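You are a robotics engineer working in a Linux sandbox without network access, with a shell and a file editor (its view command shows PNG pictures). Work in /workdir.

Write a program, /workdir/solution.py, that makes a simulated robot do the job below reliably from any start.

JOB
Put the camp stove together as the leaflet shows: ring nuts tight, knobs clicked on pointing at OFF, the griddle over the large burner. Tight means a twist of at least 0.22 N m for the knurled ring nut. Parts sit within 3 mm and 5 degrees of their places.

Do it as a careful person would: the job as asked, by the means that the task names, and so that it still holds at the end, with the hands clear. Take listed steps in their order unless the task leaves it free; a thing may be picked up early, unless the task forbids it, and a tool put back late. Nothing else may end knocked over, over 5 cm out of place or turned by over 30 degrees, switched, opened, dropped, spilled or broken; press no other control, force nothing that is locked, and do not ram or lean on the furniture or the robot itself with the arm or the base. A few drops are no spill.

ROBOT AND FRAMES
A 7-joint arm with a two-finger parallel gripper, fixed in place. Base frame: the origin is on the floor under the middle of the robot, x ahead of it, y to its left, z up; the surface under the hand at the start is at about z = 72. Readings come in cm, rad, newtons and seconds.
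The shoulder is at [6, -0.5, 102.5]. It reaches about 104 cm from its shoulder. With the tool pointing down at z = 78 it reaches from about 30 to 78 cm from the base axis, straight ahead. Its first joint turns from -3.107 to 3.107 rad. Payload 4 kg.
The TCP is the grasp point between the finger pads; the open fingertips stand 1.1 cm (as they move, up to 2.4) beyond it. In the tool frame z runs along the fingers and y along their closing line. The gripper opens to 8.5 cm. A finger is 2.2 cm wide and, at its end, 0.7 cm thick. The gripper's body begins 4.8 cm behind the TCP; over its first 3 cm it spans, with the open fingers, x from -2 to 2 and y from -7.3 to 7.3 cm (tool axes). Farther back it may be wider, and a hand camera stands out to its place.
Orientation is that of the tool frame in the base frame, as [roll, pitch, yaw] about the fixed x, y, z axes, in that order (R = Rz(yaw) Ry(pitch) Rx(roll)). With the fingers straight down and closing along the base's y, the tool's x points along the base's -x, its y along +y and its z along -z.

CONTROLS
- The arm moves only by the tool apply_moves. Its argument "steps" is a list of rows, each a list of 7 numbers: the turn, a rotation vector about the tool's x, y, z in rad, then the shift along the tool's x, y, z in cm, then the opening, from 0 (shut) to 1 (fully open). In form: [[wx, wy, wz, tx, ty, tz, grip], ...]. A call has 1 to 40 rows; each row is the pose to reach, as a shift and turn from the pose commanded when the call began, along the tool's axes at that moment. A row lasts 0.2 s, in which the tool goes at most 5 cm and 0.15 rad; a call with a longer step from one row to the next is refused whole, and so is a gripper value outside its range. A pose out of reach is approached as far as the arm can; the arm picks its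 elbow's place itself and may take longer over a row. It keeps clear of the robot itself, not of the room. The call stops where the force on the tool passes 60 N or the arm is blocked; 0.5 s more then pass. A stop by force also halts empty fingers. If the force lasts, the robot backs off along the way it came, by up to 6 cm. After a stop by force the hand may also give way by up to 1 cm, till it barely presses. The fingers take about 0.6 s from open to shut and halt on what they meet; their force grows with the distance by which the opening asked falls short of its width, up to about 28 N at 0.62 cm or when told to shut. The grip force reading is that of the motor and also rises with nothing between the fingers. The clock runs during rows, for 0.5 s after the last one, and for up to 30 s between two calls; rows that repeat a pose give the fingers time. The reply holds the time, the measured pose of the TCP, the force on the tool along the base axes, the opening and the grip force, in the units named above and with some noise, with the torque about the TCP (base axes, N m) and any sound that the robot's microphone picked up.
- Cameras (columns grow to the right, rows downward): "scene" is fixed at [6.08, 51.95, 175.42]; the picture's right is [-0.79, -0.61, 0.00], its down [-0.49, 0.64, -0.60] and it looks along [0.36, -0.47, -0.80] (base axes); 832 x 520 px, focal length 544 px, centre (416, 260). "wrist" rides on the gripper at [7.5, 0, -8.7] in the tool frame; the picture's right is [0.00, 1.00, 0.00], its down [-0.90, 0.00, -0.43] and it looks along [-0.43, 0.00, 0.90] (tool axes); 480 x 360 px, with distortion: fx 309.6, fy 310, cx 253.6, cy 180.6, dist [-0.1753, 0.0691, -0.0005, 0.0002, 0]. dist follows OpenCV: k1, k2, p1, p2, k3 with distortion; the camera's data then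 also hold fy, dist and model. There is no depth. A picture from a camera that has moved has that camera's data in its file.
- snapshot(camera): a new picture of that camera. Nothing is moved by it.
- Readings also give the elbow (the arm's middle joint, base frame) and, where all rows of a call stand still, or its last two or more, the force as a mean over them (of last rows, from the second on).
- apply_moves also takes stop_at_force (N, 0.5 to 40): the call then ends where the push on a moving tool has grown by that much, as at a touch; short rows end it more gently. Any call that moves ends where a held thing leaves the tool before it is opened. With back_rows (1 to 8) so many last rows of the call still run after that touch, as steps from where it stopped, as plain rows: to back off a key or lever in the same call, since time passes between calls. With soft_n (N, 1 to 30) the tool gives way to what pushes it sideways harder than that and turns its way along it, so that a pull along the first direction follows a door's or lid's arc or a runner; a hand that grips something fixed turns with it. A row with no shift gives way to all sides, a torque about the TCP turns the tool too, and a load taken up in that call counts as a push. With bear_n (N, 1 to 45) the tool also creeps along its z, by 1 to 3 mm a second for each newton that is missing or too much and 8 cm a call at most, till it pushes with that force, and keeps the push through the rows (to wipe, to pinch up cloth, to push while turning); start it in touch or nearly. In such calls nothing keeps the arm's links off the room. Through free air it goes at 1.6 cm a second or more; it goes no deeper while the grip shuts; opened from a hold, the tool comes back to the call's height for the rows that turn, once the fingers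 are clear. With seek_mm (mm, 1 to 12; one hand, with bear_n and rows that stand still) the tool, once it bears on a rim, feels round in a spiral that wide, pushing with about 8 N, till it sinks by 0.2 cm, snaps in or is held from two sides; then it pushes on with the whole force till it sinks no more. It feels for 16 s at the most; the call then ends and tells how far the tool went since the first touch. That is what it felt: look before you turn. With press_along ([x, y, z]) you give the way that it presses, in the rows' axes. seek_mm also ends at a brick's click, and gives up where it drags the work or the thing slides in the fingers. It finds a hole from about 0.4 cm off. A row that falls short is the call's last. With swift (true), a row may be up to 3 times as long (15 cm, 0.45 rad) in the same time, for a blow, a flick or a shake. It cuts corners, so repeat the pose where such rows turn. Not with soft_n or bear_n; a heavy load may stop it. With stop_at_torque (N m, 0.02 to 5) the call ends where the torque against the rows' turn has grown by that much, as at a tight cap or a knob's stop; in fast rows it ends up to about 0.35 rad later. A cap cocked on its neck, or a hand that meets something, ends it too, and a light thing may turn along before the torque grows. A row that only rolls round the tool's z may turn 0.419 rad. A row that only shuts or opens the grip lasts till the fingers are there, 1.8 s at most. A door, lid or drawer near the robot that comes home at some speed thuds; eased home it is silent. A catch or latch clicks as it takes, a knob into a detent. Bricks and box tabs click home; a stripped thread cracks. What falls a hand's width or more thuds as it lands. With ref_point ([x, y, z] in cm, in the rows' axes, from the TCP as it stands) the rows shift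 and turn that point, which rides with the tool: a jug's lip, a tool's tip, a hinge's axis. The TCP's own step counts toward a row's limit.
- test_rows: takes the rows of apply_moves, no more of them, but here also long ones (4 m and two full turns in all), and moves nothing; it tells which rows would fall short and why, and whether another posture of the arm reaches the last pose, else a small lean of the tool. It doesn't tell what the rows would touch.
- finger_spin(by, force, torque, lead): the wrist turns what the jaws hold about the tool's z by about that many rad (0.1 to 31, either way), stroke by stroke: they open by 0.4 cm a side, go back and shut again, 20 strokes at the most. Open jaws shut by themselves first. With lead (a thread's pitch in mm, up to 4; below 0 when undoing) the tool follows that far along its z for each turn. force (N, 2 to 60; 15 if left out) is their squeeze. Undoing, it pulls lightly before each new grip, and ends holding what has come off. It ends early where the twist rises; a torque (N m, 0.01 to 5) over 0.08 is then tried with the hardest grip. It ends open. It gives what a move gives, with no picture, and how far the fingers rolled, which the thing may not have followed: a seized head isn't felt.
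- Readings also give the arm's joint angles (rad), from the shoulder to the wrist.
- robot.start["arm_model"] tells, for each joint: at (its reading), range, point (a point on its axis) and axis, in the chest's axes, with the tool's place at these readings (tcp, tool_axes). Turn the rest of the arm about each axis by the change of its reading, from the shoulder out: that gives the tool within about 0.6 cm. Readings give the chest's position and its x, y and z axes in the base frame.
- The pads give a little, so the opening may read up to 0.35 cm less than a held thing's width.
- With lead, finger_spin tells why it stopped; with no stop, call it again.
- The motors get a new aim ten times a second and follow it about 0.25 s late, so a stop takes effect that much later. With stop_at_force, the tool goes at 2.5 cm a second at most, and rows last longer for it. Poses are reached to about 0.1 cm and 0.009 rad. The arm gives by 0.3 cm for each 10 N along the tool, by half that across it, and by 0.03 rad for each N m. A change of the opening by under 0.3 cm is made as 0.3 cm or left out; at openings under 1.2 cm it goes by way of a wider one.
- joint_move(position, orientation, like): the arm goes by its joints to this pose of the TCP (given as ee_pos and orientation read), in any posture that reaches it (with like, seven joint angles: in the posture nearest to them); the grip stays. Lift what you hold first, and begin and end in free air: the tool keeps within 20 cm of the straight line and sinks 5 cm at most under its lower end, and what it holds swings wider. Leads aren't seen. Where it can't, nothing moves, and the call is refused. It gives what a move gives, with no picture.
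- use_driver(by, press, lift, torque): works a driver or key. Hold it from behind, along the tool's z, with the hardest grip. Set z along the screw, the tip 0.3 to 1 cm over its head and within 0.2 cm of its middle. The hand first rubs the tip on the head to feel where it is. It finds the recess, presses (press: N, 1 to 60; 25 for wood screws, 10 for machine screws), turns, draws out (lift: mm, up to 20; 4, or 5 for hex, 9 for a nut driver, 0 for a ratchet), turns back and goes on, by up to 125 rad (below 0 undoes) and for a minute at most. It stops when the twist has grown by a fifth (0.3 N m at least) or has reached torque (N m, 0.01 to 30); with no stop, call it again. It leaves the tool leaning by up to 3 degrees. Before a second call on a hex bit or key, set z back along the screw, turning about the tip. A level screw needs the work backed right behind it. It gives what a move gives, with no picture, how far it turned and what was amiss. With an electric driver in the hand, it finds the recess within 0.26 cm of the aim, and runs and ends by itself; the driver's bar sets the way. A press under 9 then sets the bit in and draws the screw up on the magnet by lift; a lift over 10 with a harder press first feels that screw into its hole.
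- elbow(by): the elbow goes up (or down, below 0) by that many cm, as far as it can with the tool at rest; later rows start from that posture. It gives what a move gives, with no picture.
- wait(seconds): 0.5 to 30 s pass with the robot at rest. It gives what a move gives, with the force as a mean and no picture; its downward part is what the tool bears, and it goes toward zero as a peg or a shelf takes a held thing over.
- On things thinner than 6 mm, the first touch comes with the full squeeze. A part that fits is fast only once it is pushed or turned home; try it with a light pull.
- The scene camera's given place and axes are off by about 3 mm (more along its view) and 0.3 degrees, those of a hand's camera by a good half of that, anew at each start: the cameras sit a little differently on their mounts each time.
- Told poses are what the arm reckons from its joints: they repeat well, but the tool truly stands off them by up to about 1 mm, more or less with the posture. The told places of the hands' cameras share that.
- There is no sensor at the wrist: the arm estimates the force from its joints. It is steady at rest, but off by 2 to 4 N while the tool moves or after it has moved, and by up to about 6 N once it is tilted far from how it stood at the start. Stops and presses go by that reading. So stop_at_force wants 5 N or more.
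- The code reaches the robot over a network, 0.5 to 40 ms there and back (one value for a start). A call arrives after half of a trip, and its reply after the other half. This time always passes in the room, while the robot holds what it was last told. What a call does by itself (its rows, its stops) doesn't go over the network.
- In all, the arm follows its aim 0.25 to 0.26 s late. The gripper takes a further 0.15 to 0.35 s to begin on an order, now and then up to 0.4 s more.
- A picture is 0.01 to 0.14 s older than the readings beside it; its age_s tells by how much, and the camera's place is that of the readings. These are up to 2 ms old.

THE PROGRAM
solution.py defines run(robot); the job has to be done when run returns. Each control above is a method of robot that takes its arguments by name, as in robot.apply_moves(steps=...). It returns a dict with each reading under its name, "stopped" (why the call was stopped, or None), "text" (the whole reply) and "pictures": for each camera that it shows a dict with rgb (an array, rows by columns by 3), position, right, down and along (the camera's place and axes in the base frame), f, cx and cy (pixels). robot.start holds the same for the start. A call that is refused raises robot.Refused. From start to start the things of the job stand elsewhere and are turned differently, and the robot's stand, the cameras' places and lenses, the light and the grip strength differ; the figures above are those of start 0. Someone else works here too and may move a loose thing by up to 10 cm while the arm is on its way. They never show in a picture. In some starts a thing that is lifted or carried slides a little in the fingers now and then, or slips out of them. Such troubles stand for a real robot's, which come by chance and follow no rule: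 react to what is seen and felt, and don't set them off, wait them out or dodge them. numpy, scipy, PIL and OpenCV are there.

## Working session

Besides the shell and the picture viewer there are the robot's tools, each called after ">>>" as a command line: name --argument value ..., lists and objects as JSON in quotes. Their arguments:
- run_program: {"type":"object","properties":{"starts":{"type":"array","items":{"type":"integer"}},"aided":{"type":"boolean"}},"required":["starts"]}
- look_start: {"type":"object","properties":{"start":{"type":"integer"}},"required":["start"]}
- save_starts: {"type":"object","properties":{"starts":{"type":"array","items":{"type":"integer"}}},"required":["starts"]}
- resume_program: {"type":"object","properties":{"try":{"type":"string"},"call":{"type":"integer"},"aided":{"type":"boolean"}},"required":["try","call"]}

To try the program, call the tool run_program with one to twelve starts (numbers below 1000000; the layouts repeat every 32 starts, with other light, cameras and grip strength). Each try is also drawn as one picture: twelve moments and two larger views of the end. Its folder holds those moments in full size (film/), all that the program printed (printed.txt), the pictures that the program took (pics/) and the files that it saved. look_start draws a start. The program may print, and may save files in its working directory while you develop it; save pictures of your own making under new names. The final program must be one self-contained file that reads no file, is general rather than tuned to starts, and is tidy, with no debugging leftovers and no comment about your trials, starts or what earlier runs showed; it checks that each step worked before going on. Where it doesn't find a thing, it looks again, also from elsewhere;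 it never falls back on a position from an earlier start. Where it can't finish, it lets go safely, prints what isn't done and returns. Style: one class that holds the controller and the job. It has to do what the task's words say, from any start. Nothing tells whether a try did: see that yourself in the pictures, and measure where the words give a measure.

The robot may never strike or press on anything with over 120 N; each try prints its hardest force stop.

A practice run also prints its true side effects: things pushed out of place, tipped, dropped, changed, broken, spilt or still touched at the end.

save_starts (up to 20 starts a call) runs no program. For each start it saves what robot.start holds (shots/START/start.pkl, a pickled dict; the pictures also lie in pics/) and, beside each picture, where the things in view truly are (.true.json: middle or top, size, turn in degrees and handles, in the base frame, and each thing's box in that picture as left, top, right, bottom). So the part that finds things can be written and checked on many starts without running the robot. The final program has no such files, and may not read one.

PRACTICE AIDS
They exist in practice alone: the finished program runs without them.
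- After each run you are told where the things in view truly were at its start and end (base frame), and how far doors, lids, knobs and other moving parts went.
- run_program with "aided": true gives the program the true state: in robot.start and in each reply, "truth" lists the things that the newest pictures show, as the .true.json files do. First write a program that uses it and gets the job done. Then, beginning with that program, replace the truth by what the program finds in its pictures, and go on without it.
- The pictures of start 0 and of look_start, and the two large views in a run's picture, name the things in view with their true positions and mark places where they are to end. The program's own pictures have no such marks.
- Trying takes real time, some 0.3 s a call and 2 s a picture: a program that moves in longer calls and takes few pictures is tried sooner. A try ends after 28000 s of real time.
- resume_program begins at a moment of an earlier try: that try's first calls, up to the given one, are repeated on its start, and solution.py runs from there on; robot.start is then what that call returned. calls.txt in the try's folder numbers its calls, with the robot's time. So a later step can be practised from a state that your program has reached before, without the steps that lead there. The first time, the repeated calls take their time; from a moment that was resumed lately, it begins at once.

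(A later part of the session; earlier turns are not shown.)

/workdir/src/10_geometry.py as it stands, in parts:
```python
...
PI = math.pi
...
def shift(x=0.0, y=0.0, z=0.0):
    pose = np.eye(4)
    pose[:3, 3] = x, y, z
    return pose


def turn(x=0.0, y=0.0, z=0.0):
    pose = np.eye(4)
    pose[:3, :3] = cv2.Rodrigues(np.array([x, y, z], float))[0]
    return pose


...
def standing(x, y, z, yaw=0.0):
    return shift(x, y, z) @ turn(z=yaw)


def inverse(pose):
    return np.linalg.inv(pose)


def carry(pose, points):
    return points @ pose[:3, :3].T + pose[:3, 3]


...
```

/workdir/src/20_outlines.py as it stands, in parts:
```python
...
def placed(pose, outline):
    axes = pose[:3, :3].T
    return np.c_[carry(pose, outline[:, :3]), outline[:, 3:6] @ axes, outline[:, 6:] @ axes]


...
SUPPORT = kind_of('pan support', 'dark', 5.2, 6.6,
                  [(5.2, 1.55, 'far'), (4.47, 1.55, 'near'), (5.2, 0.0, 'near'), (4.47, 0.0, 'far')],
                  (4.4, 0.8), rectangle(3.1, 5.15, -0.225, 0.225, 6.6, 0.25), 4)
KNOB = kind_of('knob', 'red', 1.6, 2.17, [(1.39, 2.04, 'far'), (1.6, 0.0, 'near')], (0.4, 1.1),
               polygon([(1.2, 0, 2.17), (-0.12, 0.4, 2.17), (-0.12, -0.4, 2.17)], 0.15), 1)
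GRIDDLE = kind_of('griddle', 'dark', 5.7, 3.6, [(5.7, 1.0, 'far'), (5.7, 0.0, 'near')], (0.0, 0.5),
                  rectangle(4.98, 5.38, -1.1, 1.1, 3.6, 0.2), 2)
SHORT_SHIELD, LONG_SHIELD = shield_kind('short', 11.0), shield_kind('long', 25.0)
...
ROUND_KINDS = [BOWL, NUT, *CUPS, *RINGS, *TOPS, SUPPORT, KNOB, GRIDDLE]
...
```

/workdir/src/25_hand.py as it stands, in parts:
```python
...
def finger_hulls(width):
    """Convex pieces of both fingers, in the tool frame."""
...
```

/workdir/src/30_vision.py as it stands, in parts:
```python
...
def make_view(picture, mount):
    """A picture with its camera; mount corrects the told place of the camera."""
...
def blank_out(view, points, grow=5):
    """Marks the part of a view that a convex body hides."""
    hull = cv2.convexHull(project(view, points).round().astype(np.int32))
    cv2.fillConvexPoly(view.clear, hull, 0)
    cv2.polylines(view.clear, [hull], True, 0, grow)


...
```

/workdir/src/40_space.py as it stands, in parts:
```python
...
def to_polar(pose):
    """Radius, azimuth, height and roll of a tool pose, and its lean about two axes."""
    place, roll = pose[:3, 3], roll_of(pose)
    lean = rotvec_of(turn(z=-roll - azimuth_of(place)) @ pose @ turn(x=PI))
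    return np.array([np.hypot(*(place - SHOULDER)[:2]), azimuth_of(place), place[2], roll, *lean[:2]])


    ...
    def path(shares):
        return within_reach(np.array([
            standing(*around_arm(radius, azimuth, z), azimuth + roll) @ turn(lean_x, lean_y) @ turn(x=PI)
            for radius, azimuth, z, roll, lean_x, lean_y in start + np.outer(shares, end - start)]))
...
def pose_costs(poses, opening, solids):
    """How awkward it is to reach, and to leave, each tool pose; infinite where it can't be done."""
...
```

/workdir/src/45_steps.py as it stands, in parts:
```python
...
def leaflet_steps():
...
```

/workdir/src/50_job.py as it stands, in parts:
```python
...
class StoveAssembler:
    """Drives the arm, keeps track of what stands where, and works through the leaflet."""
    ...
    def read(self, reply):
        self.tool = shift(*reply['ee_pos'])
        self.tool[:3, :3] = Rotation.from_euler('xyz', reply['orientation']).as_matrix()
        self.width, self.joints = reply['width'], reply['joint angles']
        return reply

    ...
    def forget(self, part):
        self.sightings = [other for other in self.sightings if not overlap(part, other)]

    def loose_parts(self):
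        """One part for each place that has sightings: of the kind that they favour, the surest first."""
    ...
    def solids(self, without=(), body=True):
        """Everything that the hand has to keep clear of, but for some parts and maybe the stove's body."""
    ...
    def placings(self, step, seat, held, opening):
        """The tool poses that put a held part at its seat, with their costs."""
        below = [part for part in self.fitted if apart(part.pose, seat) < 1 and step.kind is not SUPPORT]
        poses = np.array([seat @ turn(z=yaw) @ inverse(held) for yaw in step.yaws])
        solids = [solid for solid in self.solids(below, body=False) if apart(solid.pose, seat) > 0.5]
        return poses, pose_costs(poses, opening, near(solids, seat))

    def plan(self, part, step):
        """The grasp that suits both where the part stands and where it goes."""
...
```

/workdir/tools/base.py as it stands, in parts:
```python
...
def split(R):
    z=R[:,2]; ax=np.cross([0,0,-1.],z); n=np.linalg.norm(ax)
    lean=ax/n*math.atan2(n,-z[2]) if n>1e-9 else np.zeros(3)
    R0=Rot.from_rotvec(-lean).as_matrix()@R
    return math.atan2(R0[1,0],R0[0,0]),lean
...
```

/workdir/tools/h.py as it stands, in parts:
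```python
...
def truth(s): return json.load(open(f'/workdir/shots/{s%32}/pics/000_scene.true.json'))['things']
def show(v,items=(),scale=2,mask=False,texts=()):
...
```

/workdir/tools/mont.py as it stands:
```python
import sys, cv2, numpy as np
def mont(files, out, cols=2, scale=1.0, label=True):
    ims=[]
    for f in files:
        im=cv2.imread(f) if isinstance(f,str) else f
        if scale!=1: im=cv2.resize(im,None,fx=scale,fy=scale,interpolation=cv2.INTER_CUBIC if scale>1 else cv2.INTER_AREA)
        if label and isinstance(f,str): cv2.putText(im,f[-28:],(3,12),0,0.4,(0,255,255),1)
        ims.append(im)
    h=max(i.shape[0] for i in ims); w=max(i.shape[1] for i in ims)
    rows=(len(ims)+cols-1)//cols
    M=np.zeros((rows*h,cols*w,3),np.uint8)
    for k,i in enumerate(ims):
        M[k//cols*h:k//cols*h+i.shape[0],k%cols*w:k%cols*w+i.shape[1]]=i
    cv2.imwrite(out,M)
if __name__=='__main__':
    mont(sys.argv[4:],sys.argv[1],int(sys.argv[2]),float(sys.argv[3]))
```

```bash
cd /workdir && grep -v "plan r" runs/010_start4/printed.txt | cut -c1-215 | head -75
```

```text
[  27   40.9] furniture 0.56 0.75
[  39   66.1] calibrate [0.74, 0.89, 0.89]
[  39   66.1] survey cpu 19 stove [41.86 41.86 77.1 ] -44.9 mount [-0.08  0.17 -0.14] [ 0.1  0.2 -0. ] rack [52.95 55.59] -44 leaflet [90.64 34.63] -47
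    15 [('small burner top', 66.8, 34.4), ('large flame ring', 55.8, 9.6), ('griddle', 26.7, 66.1), ('large burner top', 12.3, 72.1), ('small flame ring', 57.7, 20.7), ('knob', 12.6, 53.3), ('knob', 64.0, 7.0), ('ri
[  39   66.1] STEP 0 drip bowl
[  41   84.0]   confirm m0.80 s0.96 [-0.06  0.09  0.  ] [0. 0. 0.] TRUE d[-0.16 -0.1   0.  ] tilt 0 yaw 97.0/0
[  43   85.8]   confirm m0.81 s0.95 [-0.03  0.02  0.  ] [0. 0. 0.] TRUE d[-0.13 -0.12  0.  ] tilt 0 yaw 97.0/0
[  45   87.8]   confirm m0.76 s0.82 [ 0.01 -0.05  0.  ] [0. 0. 0.] TRUE d[-0.14 -0.08  0.  ] tilt 0 yaw 97.0/0
[  50   93.4]   picked w 0.36 m0.74 s0.65 [-0.02 -0.    0.01] [-0.4 -0.1  0. ] vs plan [ 0.04 -0.03 -0.  ] [-0.5  0.  -0.1]
[  52   97.4]   hold  m0.69 s0.66 [-0.    0.01 -0.01] [0.  0.1 0.1] | m0.79 s0.64 [-0.01  0.02 -0.1 ] [0.6 0.6 0. ] TRUE d[ 0.01 -0.04 -0.02] tilt 1 yaw 157.0/60
[  52   97.4]   follow r51 az57 roll0.84 lean[-23.  -0.] m0.78 s0.43 [ 0.02  0.03 -0.  ] [0. 0. 0.] | m0.92 s1.00 [-0.02 -0.01  0.  ] [0. 0. 0.]
[  54   99.6]   hold  m0.65 s0.66 [ 0.01  0.01 -0.  ] [0.2 0.2 0. ] | m0.76 s0.65 [ 0.02  0.01 -0.11] [0.7 0.8 0. ] TRUE d[-0.02 -0.02 -0.08] tilt 2 yaw 157.0/60
[  55  104.2]   press 6.0 gap -0.12 xy [0.07 0.03] stopped [1.9, -0.2, 1.1]
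[  58  107.1]   seat m0.78 s0.89 [ 0.08 -0.    0.  ] [-0.1 -0.3  0. ] TRUE d[ 0.11 -0.01 -0.1 ] tilt 0 yaw 157.0/60
[  58  107.1] STEP 1 drip bowl
[  61  111.2]   confirm m0.74 s0.94 [-0.    0.08  0.  ] [0. 0. 0.] TRUE d[-0.11 -0.05  0.  ] tilt 0 yaw 5.0/0
[  63  113.1] MISHAP in pick/confirm : the drip bowl is not where it was | ['m0.08 s0.80 [-0.08  0.02  0.  ] [0. 0. 0.]']
[  76  139.5]   confirm m0.77 s0.94 [ 0.03 -0.02  0.  ] [0. 0. 0.] TRUE d[-0.14 -0.12  0.  ] tilt 0 yaw 5.0/0
[  78  141.3]   confirm m0.73 s0.83 [-0.1   0.03  0.  ] [0. 0. 0.] TRUE d[-0.04 -0.15  0.  ] tilt 0 yaw 5.0/0
[  83  147.6]   picked w 0.41 m0.73 s0.64 [0.14 0.04 0.01] [-0.6 -0.7  0. ] vs plan [ 0.15 -0.03  0.03] [-0.7 -0.8  0.1]
[  85  150.8]   hold SLID m0.43 s0.65 [ 0.03 -0.01  0.01] [-0.1 -0.1 -0.3] | m0.78 s0.66 [ 0.03 -0.   -0.18] [ 0.6 -0.3 -0. ] TRUE d[-0.21 -0.03  0.12] tilt 1 yaw -8.0/-15
[  85  150.8]   follow r51 az44 roll0.54 lean[-22.  -1.] m0.75 s0.40 [-0.03  0.01  0.  ] [0. 0. 0.] | m0.91 s1.00 [-0.06 -0.    0.  ] [0. 0. 0.]
[  87  152.4]   hold  m0.77 s0.66 [-0.    0.   -0.01] [-0.1  0.1  0.1] | m0.83 s0.66 [ 0.02 -0.01 -0.16] [0.5 0.3 0. ] TRUE d[-0.17 -0.03  0.14] tilt 1 yaw -9.0/-15
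[  88  156.7]   press 6.0 gap -0.30 xy [ 0.05 -0.03] no stop [3.1, -2.1, 4.8]
[  91  160.3]   seat m0.76 s0.88 [-0.09  0.02 -0.  ] [-0.2 -0.6 -0. ] TRUE d[-0.08 -0.09 -0.1 ] tilt 0 yaw -9.0/-15
[  91  160.3] STEP 2 ring nut
[  93  162.6]   confirm m0.85 s1.00 [-0.08  0.02  0.  ] [0. 0. 0.] TRUE d[-0.04 -0.03 -0.05] tilt 0 yaw 78.0/0
[  95  165.6]   confirm m0.79 s1.00 [-0.   -0.01  0.  ] [0. 0. 0.] TRUE d[-0.04 -0.02 -0.05] tilt 0 yaw 78.0/0
[ 100  172.5]   picked w 3.4 m0.80 s0.85 [ 0.03 -0.03  0.01] [-0.1  0.1  0. ] vs plan [ 0.02 -0.08 -0.02] [-0.2  0.   0.2]
[ 102  175.7]   hold  m0.78 s0.85 [-0.01 -0.   -0.01] [ 0.  -0.1  0. ] | m0.85 s0.85 [ 0.07 -0.01 -0.16] [-0.   1.2  0. ] TRUE d[-0.08 -0.01  0.02] tilt 0 yaw 93.0/15
[ 102  175.7]   follow r56 az56 roll0.60 lean[ 0. -0.] m0.54 s0.52 [ 0.07 -0.15 -0.01] [0.  0.  0.1] | m0.78 s1.00 [ 0.04 -0.05  0.  ] [0. 0. 0.]
[ 104  177.1]   hold  m0.71 s0.85 [-0.02  0.   -0.02] [-0. -0. -0.] | m0.75 s0.85 [ 0.02  0.   -0.08] [ 0.1 -0.3 -0. ] TRUE d[-0.01  0.    0.07] tilt 0 yaw 93.0/15
[ 105  179.7]   press 6.0 gap 0.79 xy [-0.02 -0.01] stopped [3.0, -0.8, 1.4]
[ 108  247.2] spin 16.005 [37.78, 48.04, 80.75] [0.17, -0.04, 0.01]
[ 109  308.1] spin 13.09 [37.72, 47.94, 80.47] [0.11, 0.25, 0.0]
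[ 110  362.6] STOP finger_spin the twist at the wrist rose to the torque asked for w 5.0 F [1.6, -0.3, 0.6]
[ 110  362.6] spin 8.744 [37.68, 48.04, 80.34] [0.15, 0.17, 0.02]
[ 112  364.3]   seat m0.82 s1.00 [ 0.02  0.1  -0.07] [-0.5 -0.1 -0. ] TRUE d[-0.1   0.06 -0.15] tilt 0 yaw 79.0/15
[ 112  364.3] STEP 3 ring nut
[ 114  367.0]   confirm m0.75 s1.00 [-0.08  0.03  0.  ] [0. 0. 0.] TRUE d[-21.75  19.13   5.25] tilt 0 yaw 79.0/0
[ 116  369.4]   confirm m0.68 s1.00 [-0.02  0.06  0.  ] [0. 0. 0.] TRUE d[-21.73  19.08   5.25] tilt 0 yaw 79.0/0
[ 121  374.9]   picked w 3.36 m0.54 s0.81 [0.07 0.14 0.01] [-0.   0.1  0. ] vs plan [0.03 0.06 0.01] [-0.   0.2 -0.3]
[ 123  377.9]   hold SLID m0.65 s0.81 [ 0.04 -0.    0.02] [-0. -0.  0.] | m0.80 s0.81 [ 0.07 -0.   -0.15] [0.  1.6 0. ] TRUE d[-8.85 10.53 -8.11] tilt 0 yaw 79.0/45
[ 123  377.9]   follow r55 az43 roll-0.48 lean[ 0. -0.] m0.62 s0.45 [-0.14 -0.16 -0.  ] [0.  0.  0.1] | m0.65 s1.00 [-0.04 -0.    0.  ] [0. 0. 0.]
[ 125  379.3]   hold  m0.65 s0.81 [0. 0. 0.] [-0.  0.  0.] | m0.71 s0.81 [ 0.11  0.01 -0.14] [-0.   1.2  0. ] TRUE d[-10.29  10.14  -3.45] tilt 0 yaw 79.0/45
[ 126  382.2]   press 6.0 gap 0.84 xy [-0.03  0.03] stopped [1.2, 0.7, 1.5]
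[ 129  448.2] spin 15.533 [47.92, 37.79, 80.56] [-0.05, 0.1, -0.07]
[ 130  508.7] spin 12.566 [48.01, 37.81, 80.34] [0.25, 0.01, 0.07]
[ 131  573.7] STOP finger_spin the twist at the wrist rose to the torque asked for w 4.91 F [2.2, 0.2, 0.5]
[ 131  573.7] spin 9.652 [47.95, 37.79, 80.23] [0.02, 0.32, -0.11]
[ 133  575.5]   seat m0.79 s1.00 [-0.02  0.01 -0.06] [-0.4 -0.4 -0. ] TRUE d[-10.29  10.12  -0.15] tilt 0 yaw 79.0/45
[ 133  575.5] STEP 4 large burner cup
[ 135  577.6]   confirm m0.82 s1.00 [-0.14 -0.09  0.  ] [0. 0. 0.] TRUE d[-0.01 -0.01 -0.05] tilt 0 yaw 140.0/0
[ 137  579.7]   confirm m0.74 s1.00 [-0.05  0.02  0.  ] [0. 0. 0.] TRUE d[ 0.04 -0.02 -0.05] tilt 0 yaw 140.0/0
[ 142  585.7]   picked w 5.19 m0.69 s0.79 [-0.06  0.01  0.01] [-0.3  0.6  0. ] vs plan [-0.06 -0.01 -0.02] [-0.3  0.4 -0. ]
[ 144  588.4]   hold  m0.75 s0.79 [ 0.02  0.   -0.01] [ 0.2 -0.2  0. ] | m0.70 s0.76 [-0.02 -0.01  0.03] [ 0.  -0.4  0. ] TRUE d[ 0.02 -0.01 -0.03] tilt 1 yaw 155.0/15
[ 144  588.4]   follow r55 az57 roll-0.21 lean[-0. -1.] m0.66 s0.33 [-0.12  0.13 -0.  ] [0.  0.  0.3] | m0.59 s1.00 [-0.03  0.01  0.  ] [0. 0. 0.]
[ 146  590.2]   hold  m0.77 s0.79 [0.03 0.   0.01] [ 0.1 -0.1  0. ] | m0.71 s0.78 [ 0.08  0.   -0.17] [0.  2.3 0. ] TRUE d[ 0.07 -0.03 -0.03] tilt 1 yaw 155.0/15
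[ 147  593.5]   press 6.0 gap -0.04 xy [-0.05 -0.02] stopped [1.0, -0.8, 1.4]
[ 150  596.4]   seat m0.78 s1.00 [ 0.   -0.01  0.01] [0.2 0.4 0. ] TRUE d[ 0.01 -0.14 -0.1 ] tilt 1 yaw 155.0/15
[ 150  596.4] STEP 5 small burner cup
[ 152  599.5]   confirm m0.75 s1.00 [ 0.   -0.08  0.  ] [0. 0. 0.] TRUE d[-0.08 -0.06 -0.05] tilt 0 yaw -79.0/0
[ 154  601.4]   confirm m0.77 s1.00 [ 0.   -0.04  0.  ] [0. 0. 0.] TRUE d[-0.08 -0.02 -0.05] tilt 0 yaw -79.0/0
[ 159  607.5]   picked w 3.72 m0.69 s0.76 [ 0.05 -0.04  0.01] [-0.5  0.   0. ] vs plan [ 0.04 -0.12  0.08] [-0.6 -0.1 -0.2]
[ 161  610.5]   hold  m0.65 s0.75 [0.02 0.   0.  ] [-0.  -0.1 -0. ] | m0.44 s0.86 [-0.01  0.   -0.04] [ 0.  -0.5  0. ] TRUE d[-0.04 -0.02 -0.04] tilt 0 yaw -93.0/-15
[ 161  610.5]   follow r55 az41 roll0.60 lean[  0. -16.] m0.51 s0.58 [ 0.01 -0.1  -0.01] [ 0.   0.  -0.5] | m0.87 s1.00 [-0.05 -0.09  0.  ] [0. 0. 0.]
[ 163  612.2]   hold  m0.72 s0.76 [ 0.02 -0.    0.01] [-0.1 -0.  -0. ] | m0.50 s0.82 [-0.01 -0.    0.02] [-0.  -0.7 -0. ] TRUE d[0.03 0.02 0.03] tilt 1 yaw -93.0/-15
[ 164  615.7]   press 6.0 gap -0.02 xy [-0.01 -0.04] stopped [2.5, -0.6, 1.0]
[ 167  618.3]   seat m0.76 s1.00 [0.02 0.1  0.03] [-0.4 -0.1  0. ] TRUE d[-0.02 -0.02 -0.1 ] tilt 1 yaw -93.0/-15
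[ 167  618.3] STEP 6 large flame ring
[ 169  621.0]   confirm m0.82 s1.00 [-0.12  0.14  0.  ] [0. 0. 0.] TRUE d[-0.08 -0.09 -0.05] tilt 0 yaw -115.0/0
[ 171  623.3]   confirm m0.64 s1.00 [-0.06 -0.07  0.  ] [0. 0. 0.] TRUE d[-0.02 -0.02 -0.05] tilt 0 yaw -115.0/0
[ 176  629.5]   picked w 5.12 m0.72 s0.85 [-0.01  0.08  0.01] [-0.2  0.1  0. ] vs plan [0.02 0.02 0.06] [-0.3 -0.2 -0.1]
[ 178  632.5]   hold  m0.73 s0.85 [-0.02  0.02 -0.02] [-0.1 -0.   0. ] | m0.85 s0.84 [-0.02  0.04 -0.03] [-0.1 -0.3  0. ] TRUE d[-0.   -0.01 -0.01] tilt 0 yaw -71.0/45
[ 178  632.5]   follow r56 az55 roll0.61 lean[0. 0.] m0.51 s0.49 [ 0.09 -0.09 -0.  ] [0.  0.  0.1] | m0.83 s0.96 [0.09 0.06 0.  ] [0. 0. 0.]
```

```bash
cd /workdir && grep -v "plan r\|confirm" runs/010_start25/printed.txt | cut -c1-215 | head -48; head -5 runs/010_start0/printed.txt; cat runs/010_start0/calls.txt | tr '\n' ';'; ls runs/010_start25/film
```

```text
[  27   38.1] furniture 0.67 0.69
[  39   62.9] calibrate [0.73, 0.91, 0.91]
[  39   62.9] survey cpu 18 stove [34.1  41.98 77.1 ] -41.9 mount [ 0.04  0.06 -0.2 ] [ 0.  -0.1 -0. ] rack [49.15 58.09] -29 leaflet [81.02 33.71] -41
    15 [('ring nut', 51.9, 31.1), ('knob', 67.2, 12.4), ('drip bowl', 71.7, 31.4), ('small burner top', 74.0, 18.6), ('small flame ring', 64.2, 20.6), ('drip bowl', 62.0, 40.9), ('large flame ring', 50.6, 19.0), ('p
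[  39   62.9] STEP 0 drip bowl
[  50   88.8]   picked w 0.44 m0.76 s0.66 [ 0.12 -0.09  0.01] [-0.1 -0.4  0. ] vs plan [ 0.08 -0.11  0.04] [-0.  -0.4 -0.1]
[  52   92.5]   hold SLID m0.39 s0.66 [ 0.01 -0.    0.  ] [-0.2 -0.1 -0.2] | m0.69 s0.66 [ 0.01 -0.01  0.01] [ 0.3 -0.3  0. ] TRUE d[-0.22  0.1   0.16] tilt 1 yaw 79.0/33
[  52   92.5]   follow r47 az65 roll0.76 lean[-22.   0.] m0.83 s0.44 [-0.02  0.02 -0.  ] [0. 0. 0.] | m0.96 s1.00 [-0.04  0.01  0.  ] [ 0.  0. -0.]
[  54   94.0]   hold  m0.68 s0.66 [-0.02 -0.   -0.01] [-0.1 -0.   0.2] | m0.70 s0.66 [ 0.06 -0.01 -0.06] [ 0.1  0.2 -0. ] TRUE d[-0.25  0.06  0.17] tilt 1 yaw 79.0/33
[  55   98.5]   press 6.0 gap -0.28 xy [ 0.13 -0.01] stopped [0.6, -1.4, 1.6]
[  58  101.7]   seat m0.76 s0.89 [-0.1  -0.01  0.01] [-0.2 -0.4  0. ] TRUE d[-0.01  0.06 -0.1 ] tilt 0 yaw 79.0/33
[  58  101.7] STEP 1 drip bowl
[  68  113.7]   picked w 0.24 m0.55 s0.64 [-0.12  0.07  0.01] [0.3 1.1 0. ] vs plan [-0.07  0.01  0.05] [ 0.4  0.9 -0.1]
[  70  116.9]   hold SLID m0.41 s0.64 [-0.01 -0.   -0.01] [ 0.   0.  -0.2] | m0.56 s0.65 [ 0.03 -0.01 -0.2 ] [-1. -1.  0.] TRUE d[ 0.2  -0.28  0.31] tilt 4 yaw -88.0/-43
[  70  116.9]   follow r45 az49 roll-1.06 lean[22. -1.] m0.83 s0.48 [-0.04  0.03 -0.01] [ 0.  0. -0.] | m0.95 s1.00 [-0.02 -0.01  0.  ] [ 0.  0. -0.]
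[  72  118.4]   hold SLID m0.57 s0.65 [ 0.   -0.   -0.01] [-0.3  0.   0. ] | m0.76 s0.65 [ 0.07 -0.01 -0.24] [-1.3 -0.1  0.1] TRUE d[ 0.15 -0.18  0.19] tilt 4 yaw -88.0/-42
[  74  123.4]   press 6.0 gap -0.40 xy [0.   0.13] no stop [0.4, 2.2, 0.5]
[  77  126.2]   seat m0.85 s0.89 [ 0.07 -0.06  0.01] [ 0.3  0.1 -0. ] TRUE d[ 0.07  0.01 -0.1 ] tilt 0 yaw -87.0/-42
[  77  126.2] STEP 2 ring nut
[  86  137.0]   picked w 3.4 m0.65 s0.82 [-0.03 -0.05  0.01] [0.1 0.2 0. ] vs plan [-0.03 -0.08  0.01] [ 0.2  0.2 -0.2]
[  88  140.3]   hold  m0.62 s0.80 [-0.01 -0.01 -0.01] [-0. -0.  0.] | m0.73 s0.80 [ 0.07 -0.03 -0.17] [0.  2.1 0. ] TRUE d[ 13.32 -32.31 -13.5 ] tilt 0 yaw 40.0/48
[  88  140.3]   follow r52 az65 roll-0.55 lean[-0. -0.] m0.68 s0.45 [ 0.05  0.07 -0.01] [ 0.   0.  -0.2] | m0.73 s1.00 [-0.01 -0.    0.  ] [ 0.  0. -0.]
[  90  141.8]   hold  m0.56 s0.80 [-0.01 -0.01 -0.01] [ 0. -0.  0.] | m0.67 s0.80 [ 0.03 -0.03 -0.07] [0.1 0.2 0. ] TRUE d[ 11.95 -33.14  -8.75] tilt 0 yaw 40.0/48
[  91  144.8]   press 6.0 gap 0.84 xy [ 0.04 -0.06] stopped [-0.4, -1.2, 0.6]
[  94  210.6] spin 15.533 [29.83, 47.99, 80.62] [0.32, -0.09, -0.09]
[  95  270.6] spin 12.566 [29.8, 47.98, 80.37] [0.17, 0.11, -0.1]
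[  96  335.2] STOP finger_spin the twist at the wrist rose to the torque asked for w 4.96 F [0.4, -1.5, -0.3]
[  96  335.2] spin 9.652 [29.76, 47.95, 80.24] [0.2, 0.12, -0.16]
[  98  336.9]   seat m0.80 s1.00 [ 0.03  0.03 -0.06] [-0.2 -0.2 -0. ] TRUE d[ 11.97 -33.11  -5.45] tilt 0 yaw 40.0/48
[  98  336.9] STEP 3 ring nut
[ 107  348.3]   picked w 3.32 m0.69 s0.80 [-0.04 -0.02  0.01] [0.2 0.2 0. ] vs plan [-0.13 -0.04  0.01] [ 0.1 -0.  -0. ]
[ 109  351.1]   hold  m0.76 s0.81 [-0.01 -0.01 -0.01] [-0.  -0.1  0. ] | m0.85 s0.81 [ 0.02 -0.02 -0.07] [0. 2. 0.] TRUE d[ 0.05  0.21 -0.03] tilt 1 yaw 88.0/48
[ 109  351.1]   follow r50 az49 roll-0.54 lean[-0. -0.] m0.67 s0.44 [-0.1  -0.12 -0.  ] [ 0.   0.  -0.1] | m0.68 s1.00 [-0.02  0.    0.  ] [ 0.  0. -0.]
[ 111  352.6]   hold SLID m0.52 s0.80 [-0.01 -0.01 -0.01] [ 0. -0.  0.] | m0.73 s0.81 [ 0.03 -0.03 -0.1 ] [ 0.1 -0.3  0. ] TRUE d[ 0.08  0.11 -0.06] tilt 0 yaw 88.0/48
[ 113  356.2]   press 6.0 gap 0.90 xy [-0.   -0.03] stopped [-0.1, -0.4, 0.9]
[ 116  423.0] spin 15.533 [40.5, 38.33, 80.58] [0.12, 0.22, -0.09]
[ 117  483.9] spin 12.566 [40.52, 38.36, 80.36] [-0.01, 0.23, -0.11]
[ 118  548.0] STOP finger_spin the twist at the wrist rose to the torque asked for w 4.92 F [0.1, -2.0, -0.4]
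[ 118  548.0] spin 9.652 [40.48, 38.36, 80.28] [0.4, 0.13, -0.15]
[ 120  549.8]   seat m0.85 s1.00 [-0.    0.01 -0.06] [-0.3  0.1 -0. ] TRUE d[ 0.05  0.1  -0.15] tilt 0 yaw 77.0/48
[ 120  549.8] STEP 4 large burner cup
[ 129  560.5]   picked w 5.16 m0.80 s0.79 [-0.08 -0.04  0.02] [0.1 0.7 0. ] vs plan [-0.09 -0.09  0.05] [ 0.3  0.6 -0.2]
[ 131  564.0]   hold  m0.56 s0.78 [-0.01 -0.01 -0.01] [0.6 0.  0. ] | m0.52 s0.79 [ 0.07 -0.   -0.12] [0.2 2.4 0. ] TRUE d[-0.01  0.24 -0.02] tilt 1 yaw -39.0/48
[ 131  564.0]   follow r52 az65 roll-0.56 lean[-0. -1.] m0.58 s0.44 [ 0.05  0.03 -0.01] [ 0.   0.  -0.3] | m0.76 s1.00 [-0.01  0.03  0.  ] [ 0.  0. -0.]
[ 133  565.7]   hold  m0.53 s0.78 [-0.01 -0.01 -0.  ] [0.7 0.  0. ] | m0.53 s0.85 [ 0.03  0.02 -0.07] [ 0.1  0.9 -0. ] TRUE d[ 0.04  0.19 -0.07] tilt 1 yaw -39.0/48
[ 134  569.1]   press 6.0 gap -0.03 xy [-0.01 -0.07] stopped [1.4, -0.6, 0.4]
[ 137  571.9]   seat m0.80 s1.00 [-0.01  0.04  0.01] [-0.5 -0.2  0. ] TRUE d[-0.05  0.17 -0.1 ] tilt 1 yaw -39.0/48
[ 137  571.9] STEP 5 small burner cup
[  13   22.4] OUT OF REACH survey/sweep [31.04, 26.71, 117.91] [-1.419, -0.96, -0.436, 1.97, -1.246, 2.053, 1.37]
[  14   23.1] OUT OF REACH survey/sweep [30.96, 26.8, 117.9] [-1.417, -0.96, -0.436, 1.972, -1.246, 2.053, 1.368]
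[  15   23.8] OUT OF REACH survey/sweep [30.97, 26.79, 117.9] [-1.417, -0.96, -0.438, 1.972, -1.246, 2.053, 1.37]
[  16   24.5] OUT OF REACH survey/sweep [30.97, 26.79, 117.9] [-1.417, -0.96, -0.438, 1.972, -1.246, 2.053, 1.37]
[  16   24.5] MISHAP in survey/sweep : the arm fell short of a pose | []
1 1.5 s apply_moves;2 9.8 s joint_move;3 14.0 s apply_moves;4 14.0 s snapshot;5 15.8 s apply_moves;6 15.8 s snapshot;7 17.5 s apply_moves;8 17.6 s snapshot;9 19.3 s apply_moves;10 19.3 s snapshot;11 21.0 s apply_moves;12 21.0 s snapshot;13 22.4 s apply_moves;14 23.1 s apply_moves;15 23.8 s apply_moves;16 24.5 s apply_moves;17 25.2 s apply_moves;00_0s.png
01_21s.png
02_36s.png
03_56s.png
04_79s.png
05_98s.png
06_111s.png
07_131s.png
08_211s.png
09_353s.png
10_484s.png
11_585s.png
```

```bash
cd /workdir && python3 - <<'EOF'
import cv2,sys
sys.path.insert(0,'tools')
from mont import mont
fs=['runs/010_start4/pics/063_wrist.png','runs/010_start4/pics/078_wrist.png','runs/010_start4/pics/082_wrist.png','runs/010_start12/pics/052_wrist.png','runs/010_start4/pics/241_wrist.png','runs/010_start19/pics/050_wrist.png']
ims=[cv2.imread(f) for f in fs]
print([i is None for i in ims])
im=cv2.imread('runs/010_start25/film/11_585s.png'); print(im.shape)
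mont(ims,'tmp/a.png',3,1)
EOF
ls runs/010_start12/pics | tail -4; tail -8 runs/010_start12/calls.txt;  tail -8 runs/010_start25/calls.txt
```

```text
[False, True, False, True, True, False]
(400, 640, 3)
057_wrist.json
057_wrist.png
062_wrist.json
062_wrist.png
47 87.0 s apply_moves
48 87.0 s snapshot
49 87.8 s apply_moves
50 89.9 s apply_moves
51 91.0 s apply_moves
52 91.0 s snapshot
53 92.6 s apply_moves
54 94.2 s apply_moves
140 577.3 s apply_moves
141 577.3 s snapshot
142 578.1 s apply_moves
143 580.2 s apply_moves
144 582.1 s apply_moves
145 582.1 s snapshot
146 583.6 s apply_moves
147 585.1 s apply_moves[ WARN:0@0.014] global loadsave.cpp:275 findDecoder imread_('runs/010_start4/pics/078_wrist.png'): can't open/read file: check file path/integrity
[ WARN:0@0.019] global loadsave.cpp:275 findDecoder imread_('runs/010_start12/pics/052_wrist.png'): can't open/read file: check file path/integrity
[ WARN:0@0.019] global loadsave.cpp:275 findDecoder imread_('runs/010_start4/pics/241_wrist.png'): can't open/read file: check file path/integrity
Traceback (most recent call last):
  File "<stdin>", line 8, in <module>
  File "/workdir/tools/mont.py", line 9, in mont
    h=max(i.shape[0] for i in ims); w=max(i.shape[1] for i in ims)
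  File "/workdir/tools/mont.py", line 9, in <genexpr>
    h=max(i.shape[0] for i in ims); w=max(i.shape[1] for i in ims)
          ^^^^^^^
AttributeError: 'NoneType' object has no attribute 'shape'
```

View /workdir/tmp/a.png

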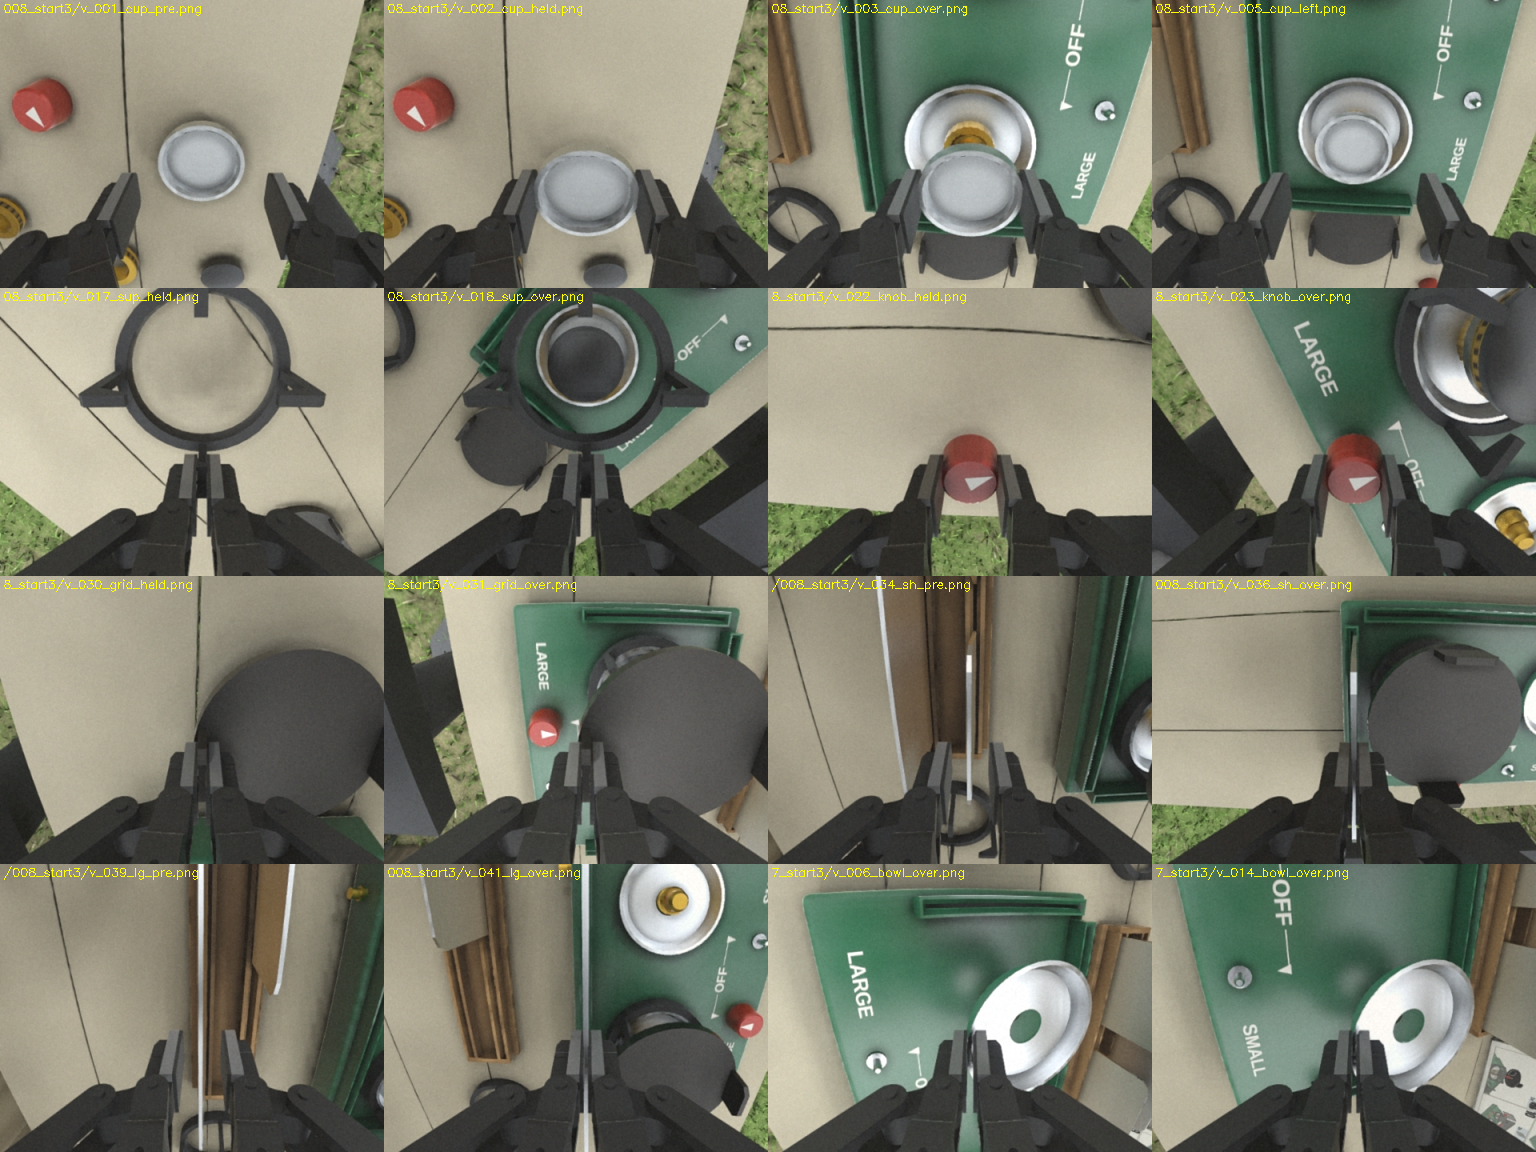

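```bash
cd /workdir && ls runs/010_start4/pics/*.png | xargs -n1 basename | tr '\n' ' '; echo; grep snapshot runs/010_start4/calls.txt | awk '{print $1}' | tr '\n' ' '; echo; ls runs/010_start12/pics/*.png | xargs -n1 basename | tr '\n' ' '; echo;  grep snapshot runs/010_start12/calls.txt | awk '{print $1}' | tr '\n' ' '
```

```text
000_scene.png 000_wrist.png 005_wrist.png 008_wrist.png 010_wrist.png 012_wrist.png 015_wrist.png 017_wrist.png 019_wrist.png 022_wrist.png 024_wrist.png 026_wrist.png 029_wrist.png 031_wrist.png 032_scene.png 035_wrist.png 037_wrist.png 040_wrist.png 042_wrist.png 045_wrist.png 047_wrist.png 050_wrist.png 052_wrist.png 054_wrist.png 059_wrist.png 063_wrist.png 065_wrist.png 070_wrist.png 074_wrist.png 076_wrist.png 080_wrist.png 082_wrist.png 084_wrist.png 087_wrist.png 089_wrist.png 092_wrist.png 094_wrist.png 098_wrist.png 102_wrist.png 104_wrist.png 109_wrist.png 111_wrist.png 114_wrist.png 118_wrist.png 122_wrist.png 124_wrist.png 135_wrist.png 137_wrist.png 139_wrist.png 143_wrist.png 146_wrist.png 148_wrist.png 160_wrist.png 162_wrist.png 164_wrist.png 168_wrist.png 171_wrist.png 173_wrist.png 177_wrist.png 179_wrist.png 181_wrist.png 186_wrist.png 189_wrist.png 191_wrist.png 195_wrist.png 197_wrist.png 199_wrist.png 203_wrist.png 206_wrist.png 208_wrist.png 214_wrist.png 216_wrist.png 218_wrist.png 222_wrist.png 225_wrist.png 227_wrist.png 231_wrist.png 233_wrist.png 235_wrist.png 240_wrist.png 243_wrist.png 245_wrist.png 249_wrist.png 251_wrist.png 253_wrist.png 257_wrist.png 260_wrist.png 262_wrist.png 266_wrist.png 270_wrist.png 272_wrist.png 
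4 6 8 10 12 14 16 18 20 22 24 26 27 29 31 33 35 37 39 41 43 45 49 52 54 58 61 63 66 68 70 72 74 76 78 82 85 87 91 93 95 99 102 104 112 114 116 120 123 125 133 135 137 141 144 146 150 152 154 158 161 163 167 169 171 175 178 180 185 187 189 193 196 198 202 204 206 210 213 215 219 221 223 227 230 232 236 239 241 
000_scene.png 000_wrist.png 006_wrist.png 009_wrist.png 011_wrist.png 013_wrist.png 016_wrist.png 018_wrist.png 020_wrist.png 023_wrist.png 025_wrist.png 027_wrist.png 030_wrist.png 032_wrist.png 034_wrist.png 035_scene.png 038_wrist.png 040_wrist.png 043_wrist.png 045_wrist.png 048_wrist.png 050_wrist.png 053_wrist.png 055_wrist.png 057_wrist.png 062_wrist.png 
5 7 9 11 13 15 17 19 21 23 25 27 29 30 32 34 36 38 40 42 44 46 48 52 
```

```bash
cd /workdir && cat >> tools/h.py <<'EOF'
import io as _io, functools, os
KINDS={k.name:k for k in ROUND_KINDS+[SHORT_SHIELD,LONG_SHIELD]}
class _U(pickle.Unpickler):
    def persistent_load(self,n): return KINDS[n]
@functools.lru_cache(None)
def metas(run):
    m=pickle.load(open(f'/workdir/runs/{run}/meta.pkl','rb'))
    keys=sorted(k for k in m if isinstance(k,int))
    fs=sorted((f for f in glob.glob(f'/workdir/runs/{run}/pics/*.png') if not os.path.basename(f).startswith('000_')),key=lambda f:int(os.path.basename(f).split('_')[0]))
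    for k,f in zip(keys,fs[-len(keys):]): m[k]['file']=f
    return {k:m[k] for k in keys}
class Fake:
    start=dict(ee_pos=[43,0,110],orientation=[PI,0,0],width=8.5,**{'joint angles':[0]*7})
def load(run,n,mount=None):
    m=metas(run)[n]; pic=json.load(open(m['file'][:-3]+'json')); pic['rgb']=cv2.imread(m['file'])[...,::-1]
    wrist='dist' in pic
    v=make_view(pic,(m['mount'] if mount is None else mount) if wrist else np.eye(4)); v.raw=pic['rgb']; v.tool=m['tool']; v.m=m; v.n=n; v.pic=pic
    if wrist:
        for h in finger_hulls(m['width']): blank_out(v,carry(v.tool,h))
    v.job=StoveAssembler(Fake())
    if m['state']: vars(v.job).update(_U(_io.BytesIO(m['state'])).load())
    return v
def label(im,t):
    im=np.ascontiguousarray(im); cv2.putText(im,t,(4,16),0,.55,(0,255,255),1); return im
EOF
cat > tools/v.py <<'EOF'
# v.py cols scale run:n ...   shows pictures with the model drawn in
exec(open('/workdir/tools/h.py').read())
ims=[]
for a in sys.argv[3:]:
    run,ns=a.split(':')
    for n in ns.split(','):
        v=load(run,int(n)); j=v.job; items=[]
        if os.environ.get('O','1')=='1':
            items=[placed(p.pose,p.kind.outline) for p in j.loose_parts()+j.shields]
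            if j.held is not None: items.append(placed(v.tool@j.held.pose,j.held.kind.outline))
        ims.append(label(show(v,items,float(sys.argv[2])),f"{run[4:]} {n} {v.m['where']}"))
mont(ims,'/workdir/tmp/a.png',int(sys.argv[1]),1)
EOF
python3 tools/v.py 3 1.3 010_start4:63,78,82,241 010_start12:52 010_start19:50
```

```text
(no output)
```

View /workdir/tmp/a.png

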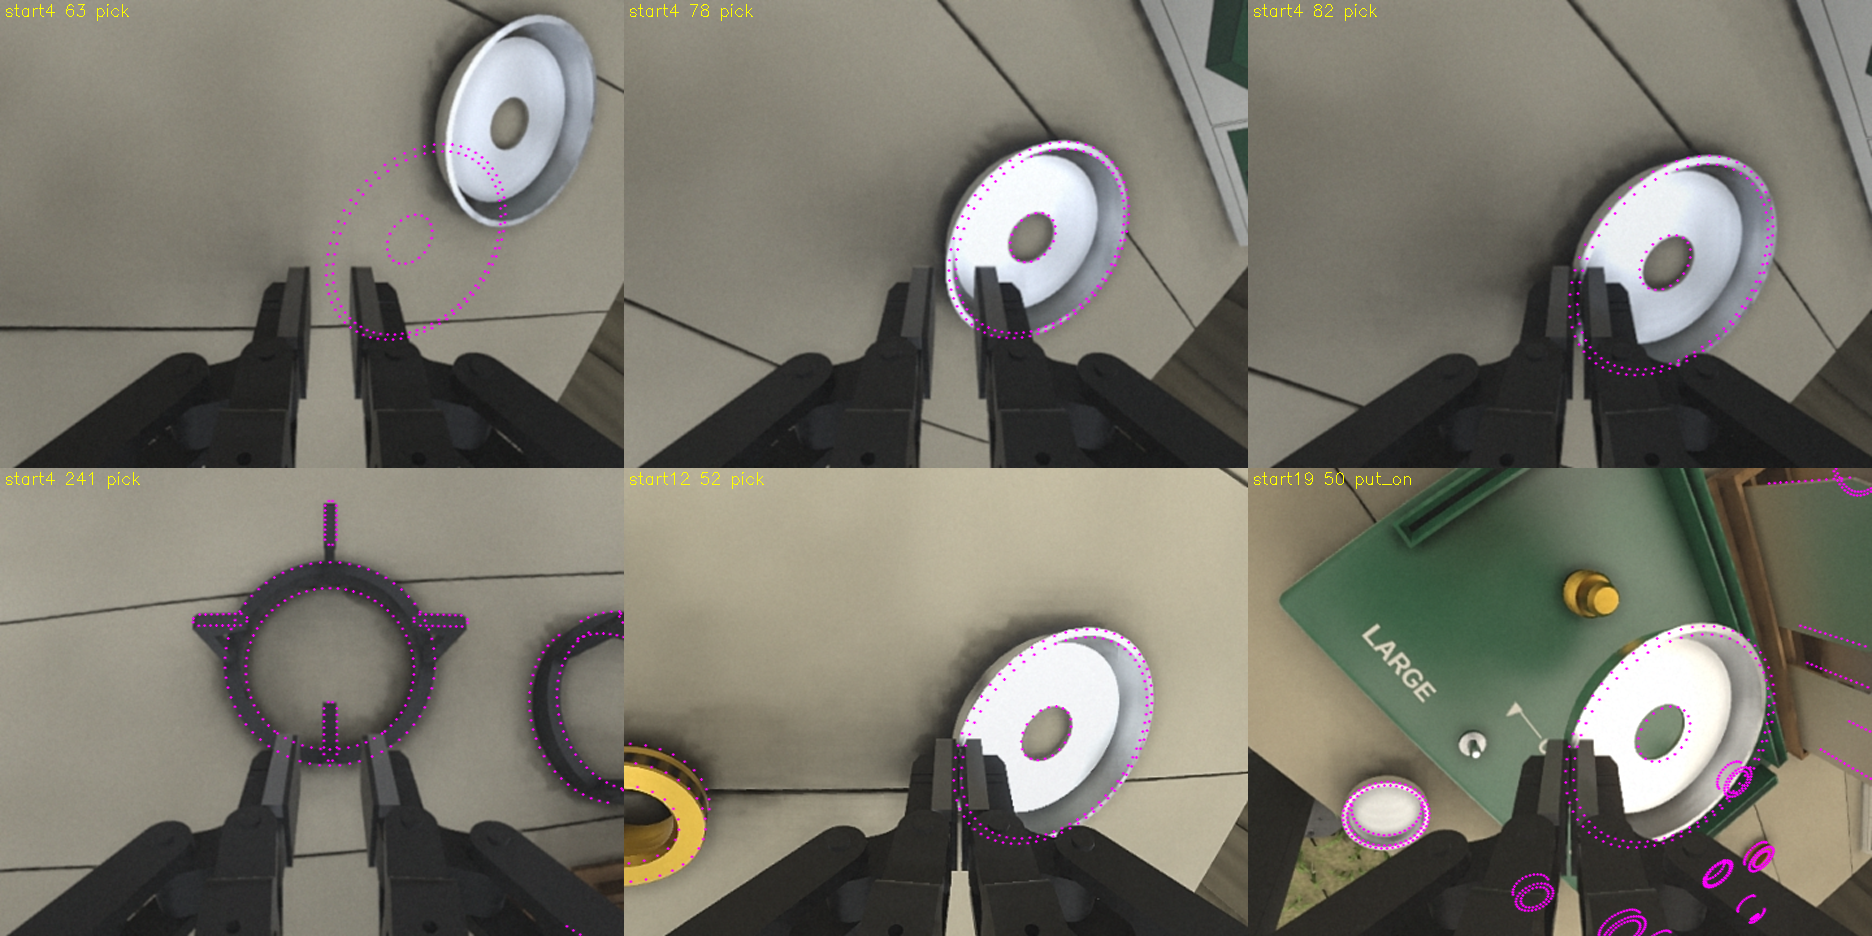

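```bash
cd /workdir && cat > tools/t10.py <<'EOF'
# offline feasibility over all layouts, from the true places
exec(open('tools/h.py').read())
def world(s):
    T=truth(s); j=StoveAssembler(Fake()); b=T[0]
    j.stove=standing(*b['centre'][:2],77,math.radians(b['yaw']))@shift(y=-.6)
    j.leaflet=shift(300,300,72)
    for t in T[1:]:
        k=[k for k in KINDS.values() if k.name in t['name']][0]
        yaw=math.radians(t['yaw']+{SUPPORT.name:45,GRIDDLE.name:90,KNOB.name:90}.get(k.name,0))
        p=SimpleNamespace(kind=k,pose=standing(*t['centre'][:2],73 if k.family=='shield' else 72,yaw),weight=1.)
        (j.shields if k.family=='shield' else j.sightings).append(p)
        if k is LONG_SHIELD: L=p.pose
    S=[p for p in j.shields if p.kind is SHORT_SHIELD][0]
    if (inverse(L)@S.pose)[1,3]>0: L=L@turn(z=PI)
    j.rack=L@shift(0,-2.2,-1)
    return j
if __name__=='__main__':
  for s in (map(int,sys.argv[1:]) if sys.argv[1:] else range(32)):
    j=world(s)
    for st in leaflet_steps():
        c=[p for p in j.loose_parts()+j.shields if p.kind is st.kind]
        if c:
            p=c[0]
            try:
                g=j.plan(p,st); P=p.pose@g.pose; v=to_polar(P)
                poses,costs=j.placings(st,j.stove@st.seat,g.held,g.opening)
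                c0=pose_costs(P[None],g.opening,j.solids([p]))[0]
                if c0>.9 or costs.min()>.9 or g.cost>1.3: print(s,st.kind.name,'r%.0f roll %.1f'%(v[0],v[3]),np.degrees(v[4:]).round(),'cost grasp %.1f pick %.1f place %.1f'%(g.cost,c0,costs.min()))
            except RuntimeError as e: print(s,'FAIL',e,p.pose[:2,3], (inverse(j.rack)@p.pose)[:2,3])
            j.forget(p) if p.kind.family!='shield' else None; j.shields=[q for q in j.shields if q is not p]
        j.fitted.append(SimpleNamespace(kind=st.kind,pose=j.stove@st.seat@turn(z=st.yaws[0])))
EOF
python3 tools/t10.py
```

```text
4 FAIL there is no way to take the pan support [56.9 67.3] [-5.52 11.39]
4 pan support r87 roll -0.4 [ -0. -35.] cost grasp 1.5 pick 0.1 place 0.0
4 long wind shield r74 roll 1.5 [-6.  0.] cost grasp 1.6 pick 0.5 place 0.1
8 FAIL there is no way to take the drip bowl [60.  58.7] [ 4.06 12.45]
11 drip bowl r79 roll -0.2 [ 23. -10.] cost grasp 1.8 pick 2.5 place 0.0
19 drip bowl r81 roll 0.4 [-23. -10.] cost grasp 1.8 pick 0.8 place 0.0
25 long wind shield r74 roll -1.4 [ 6. -0.] cost grasp 1.6 pick 0.5 place 0.1
```

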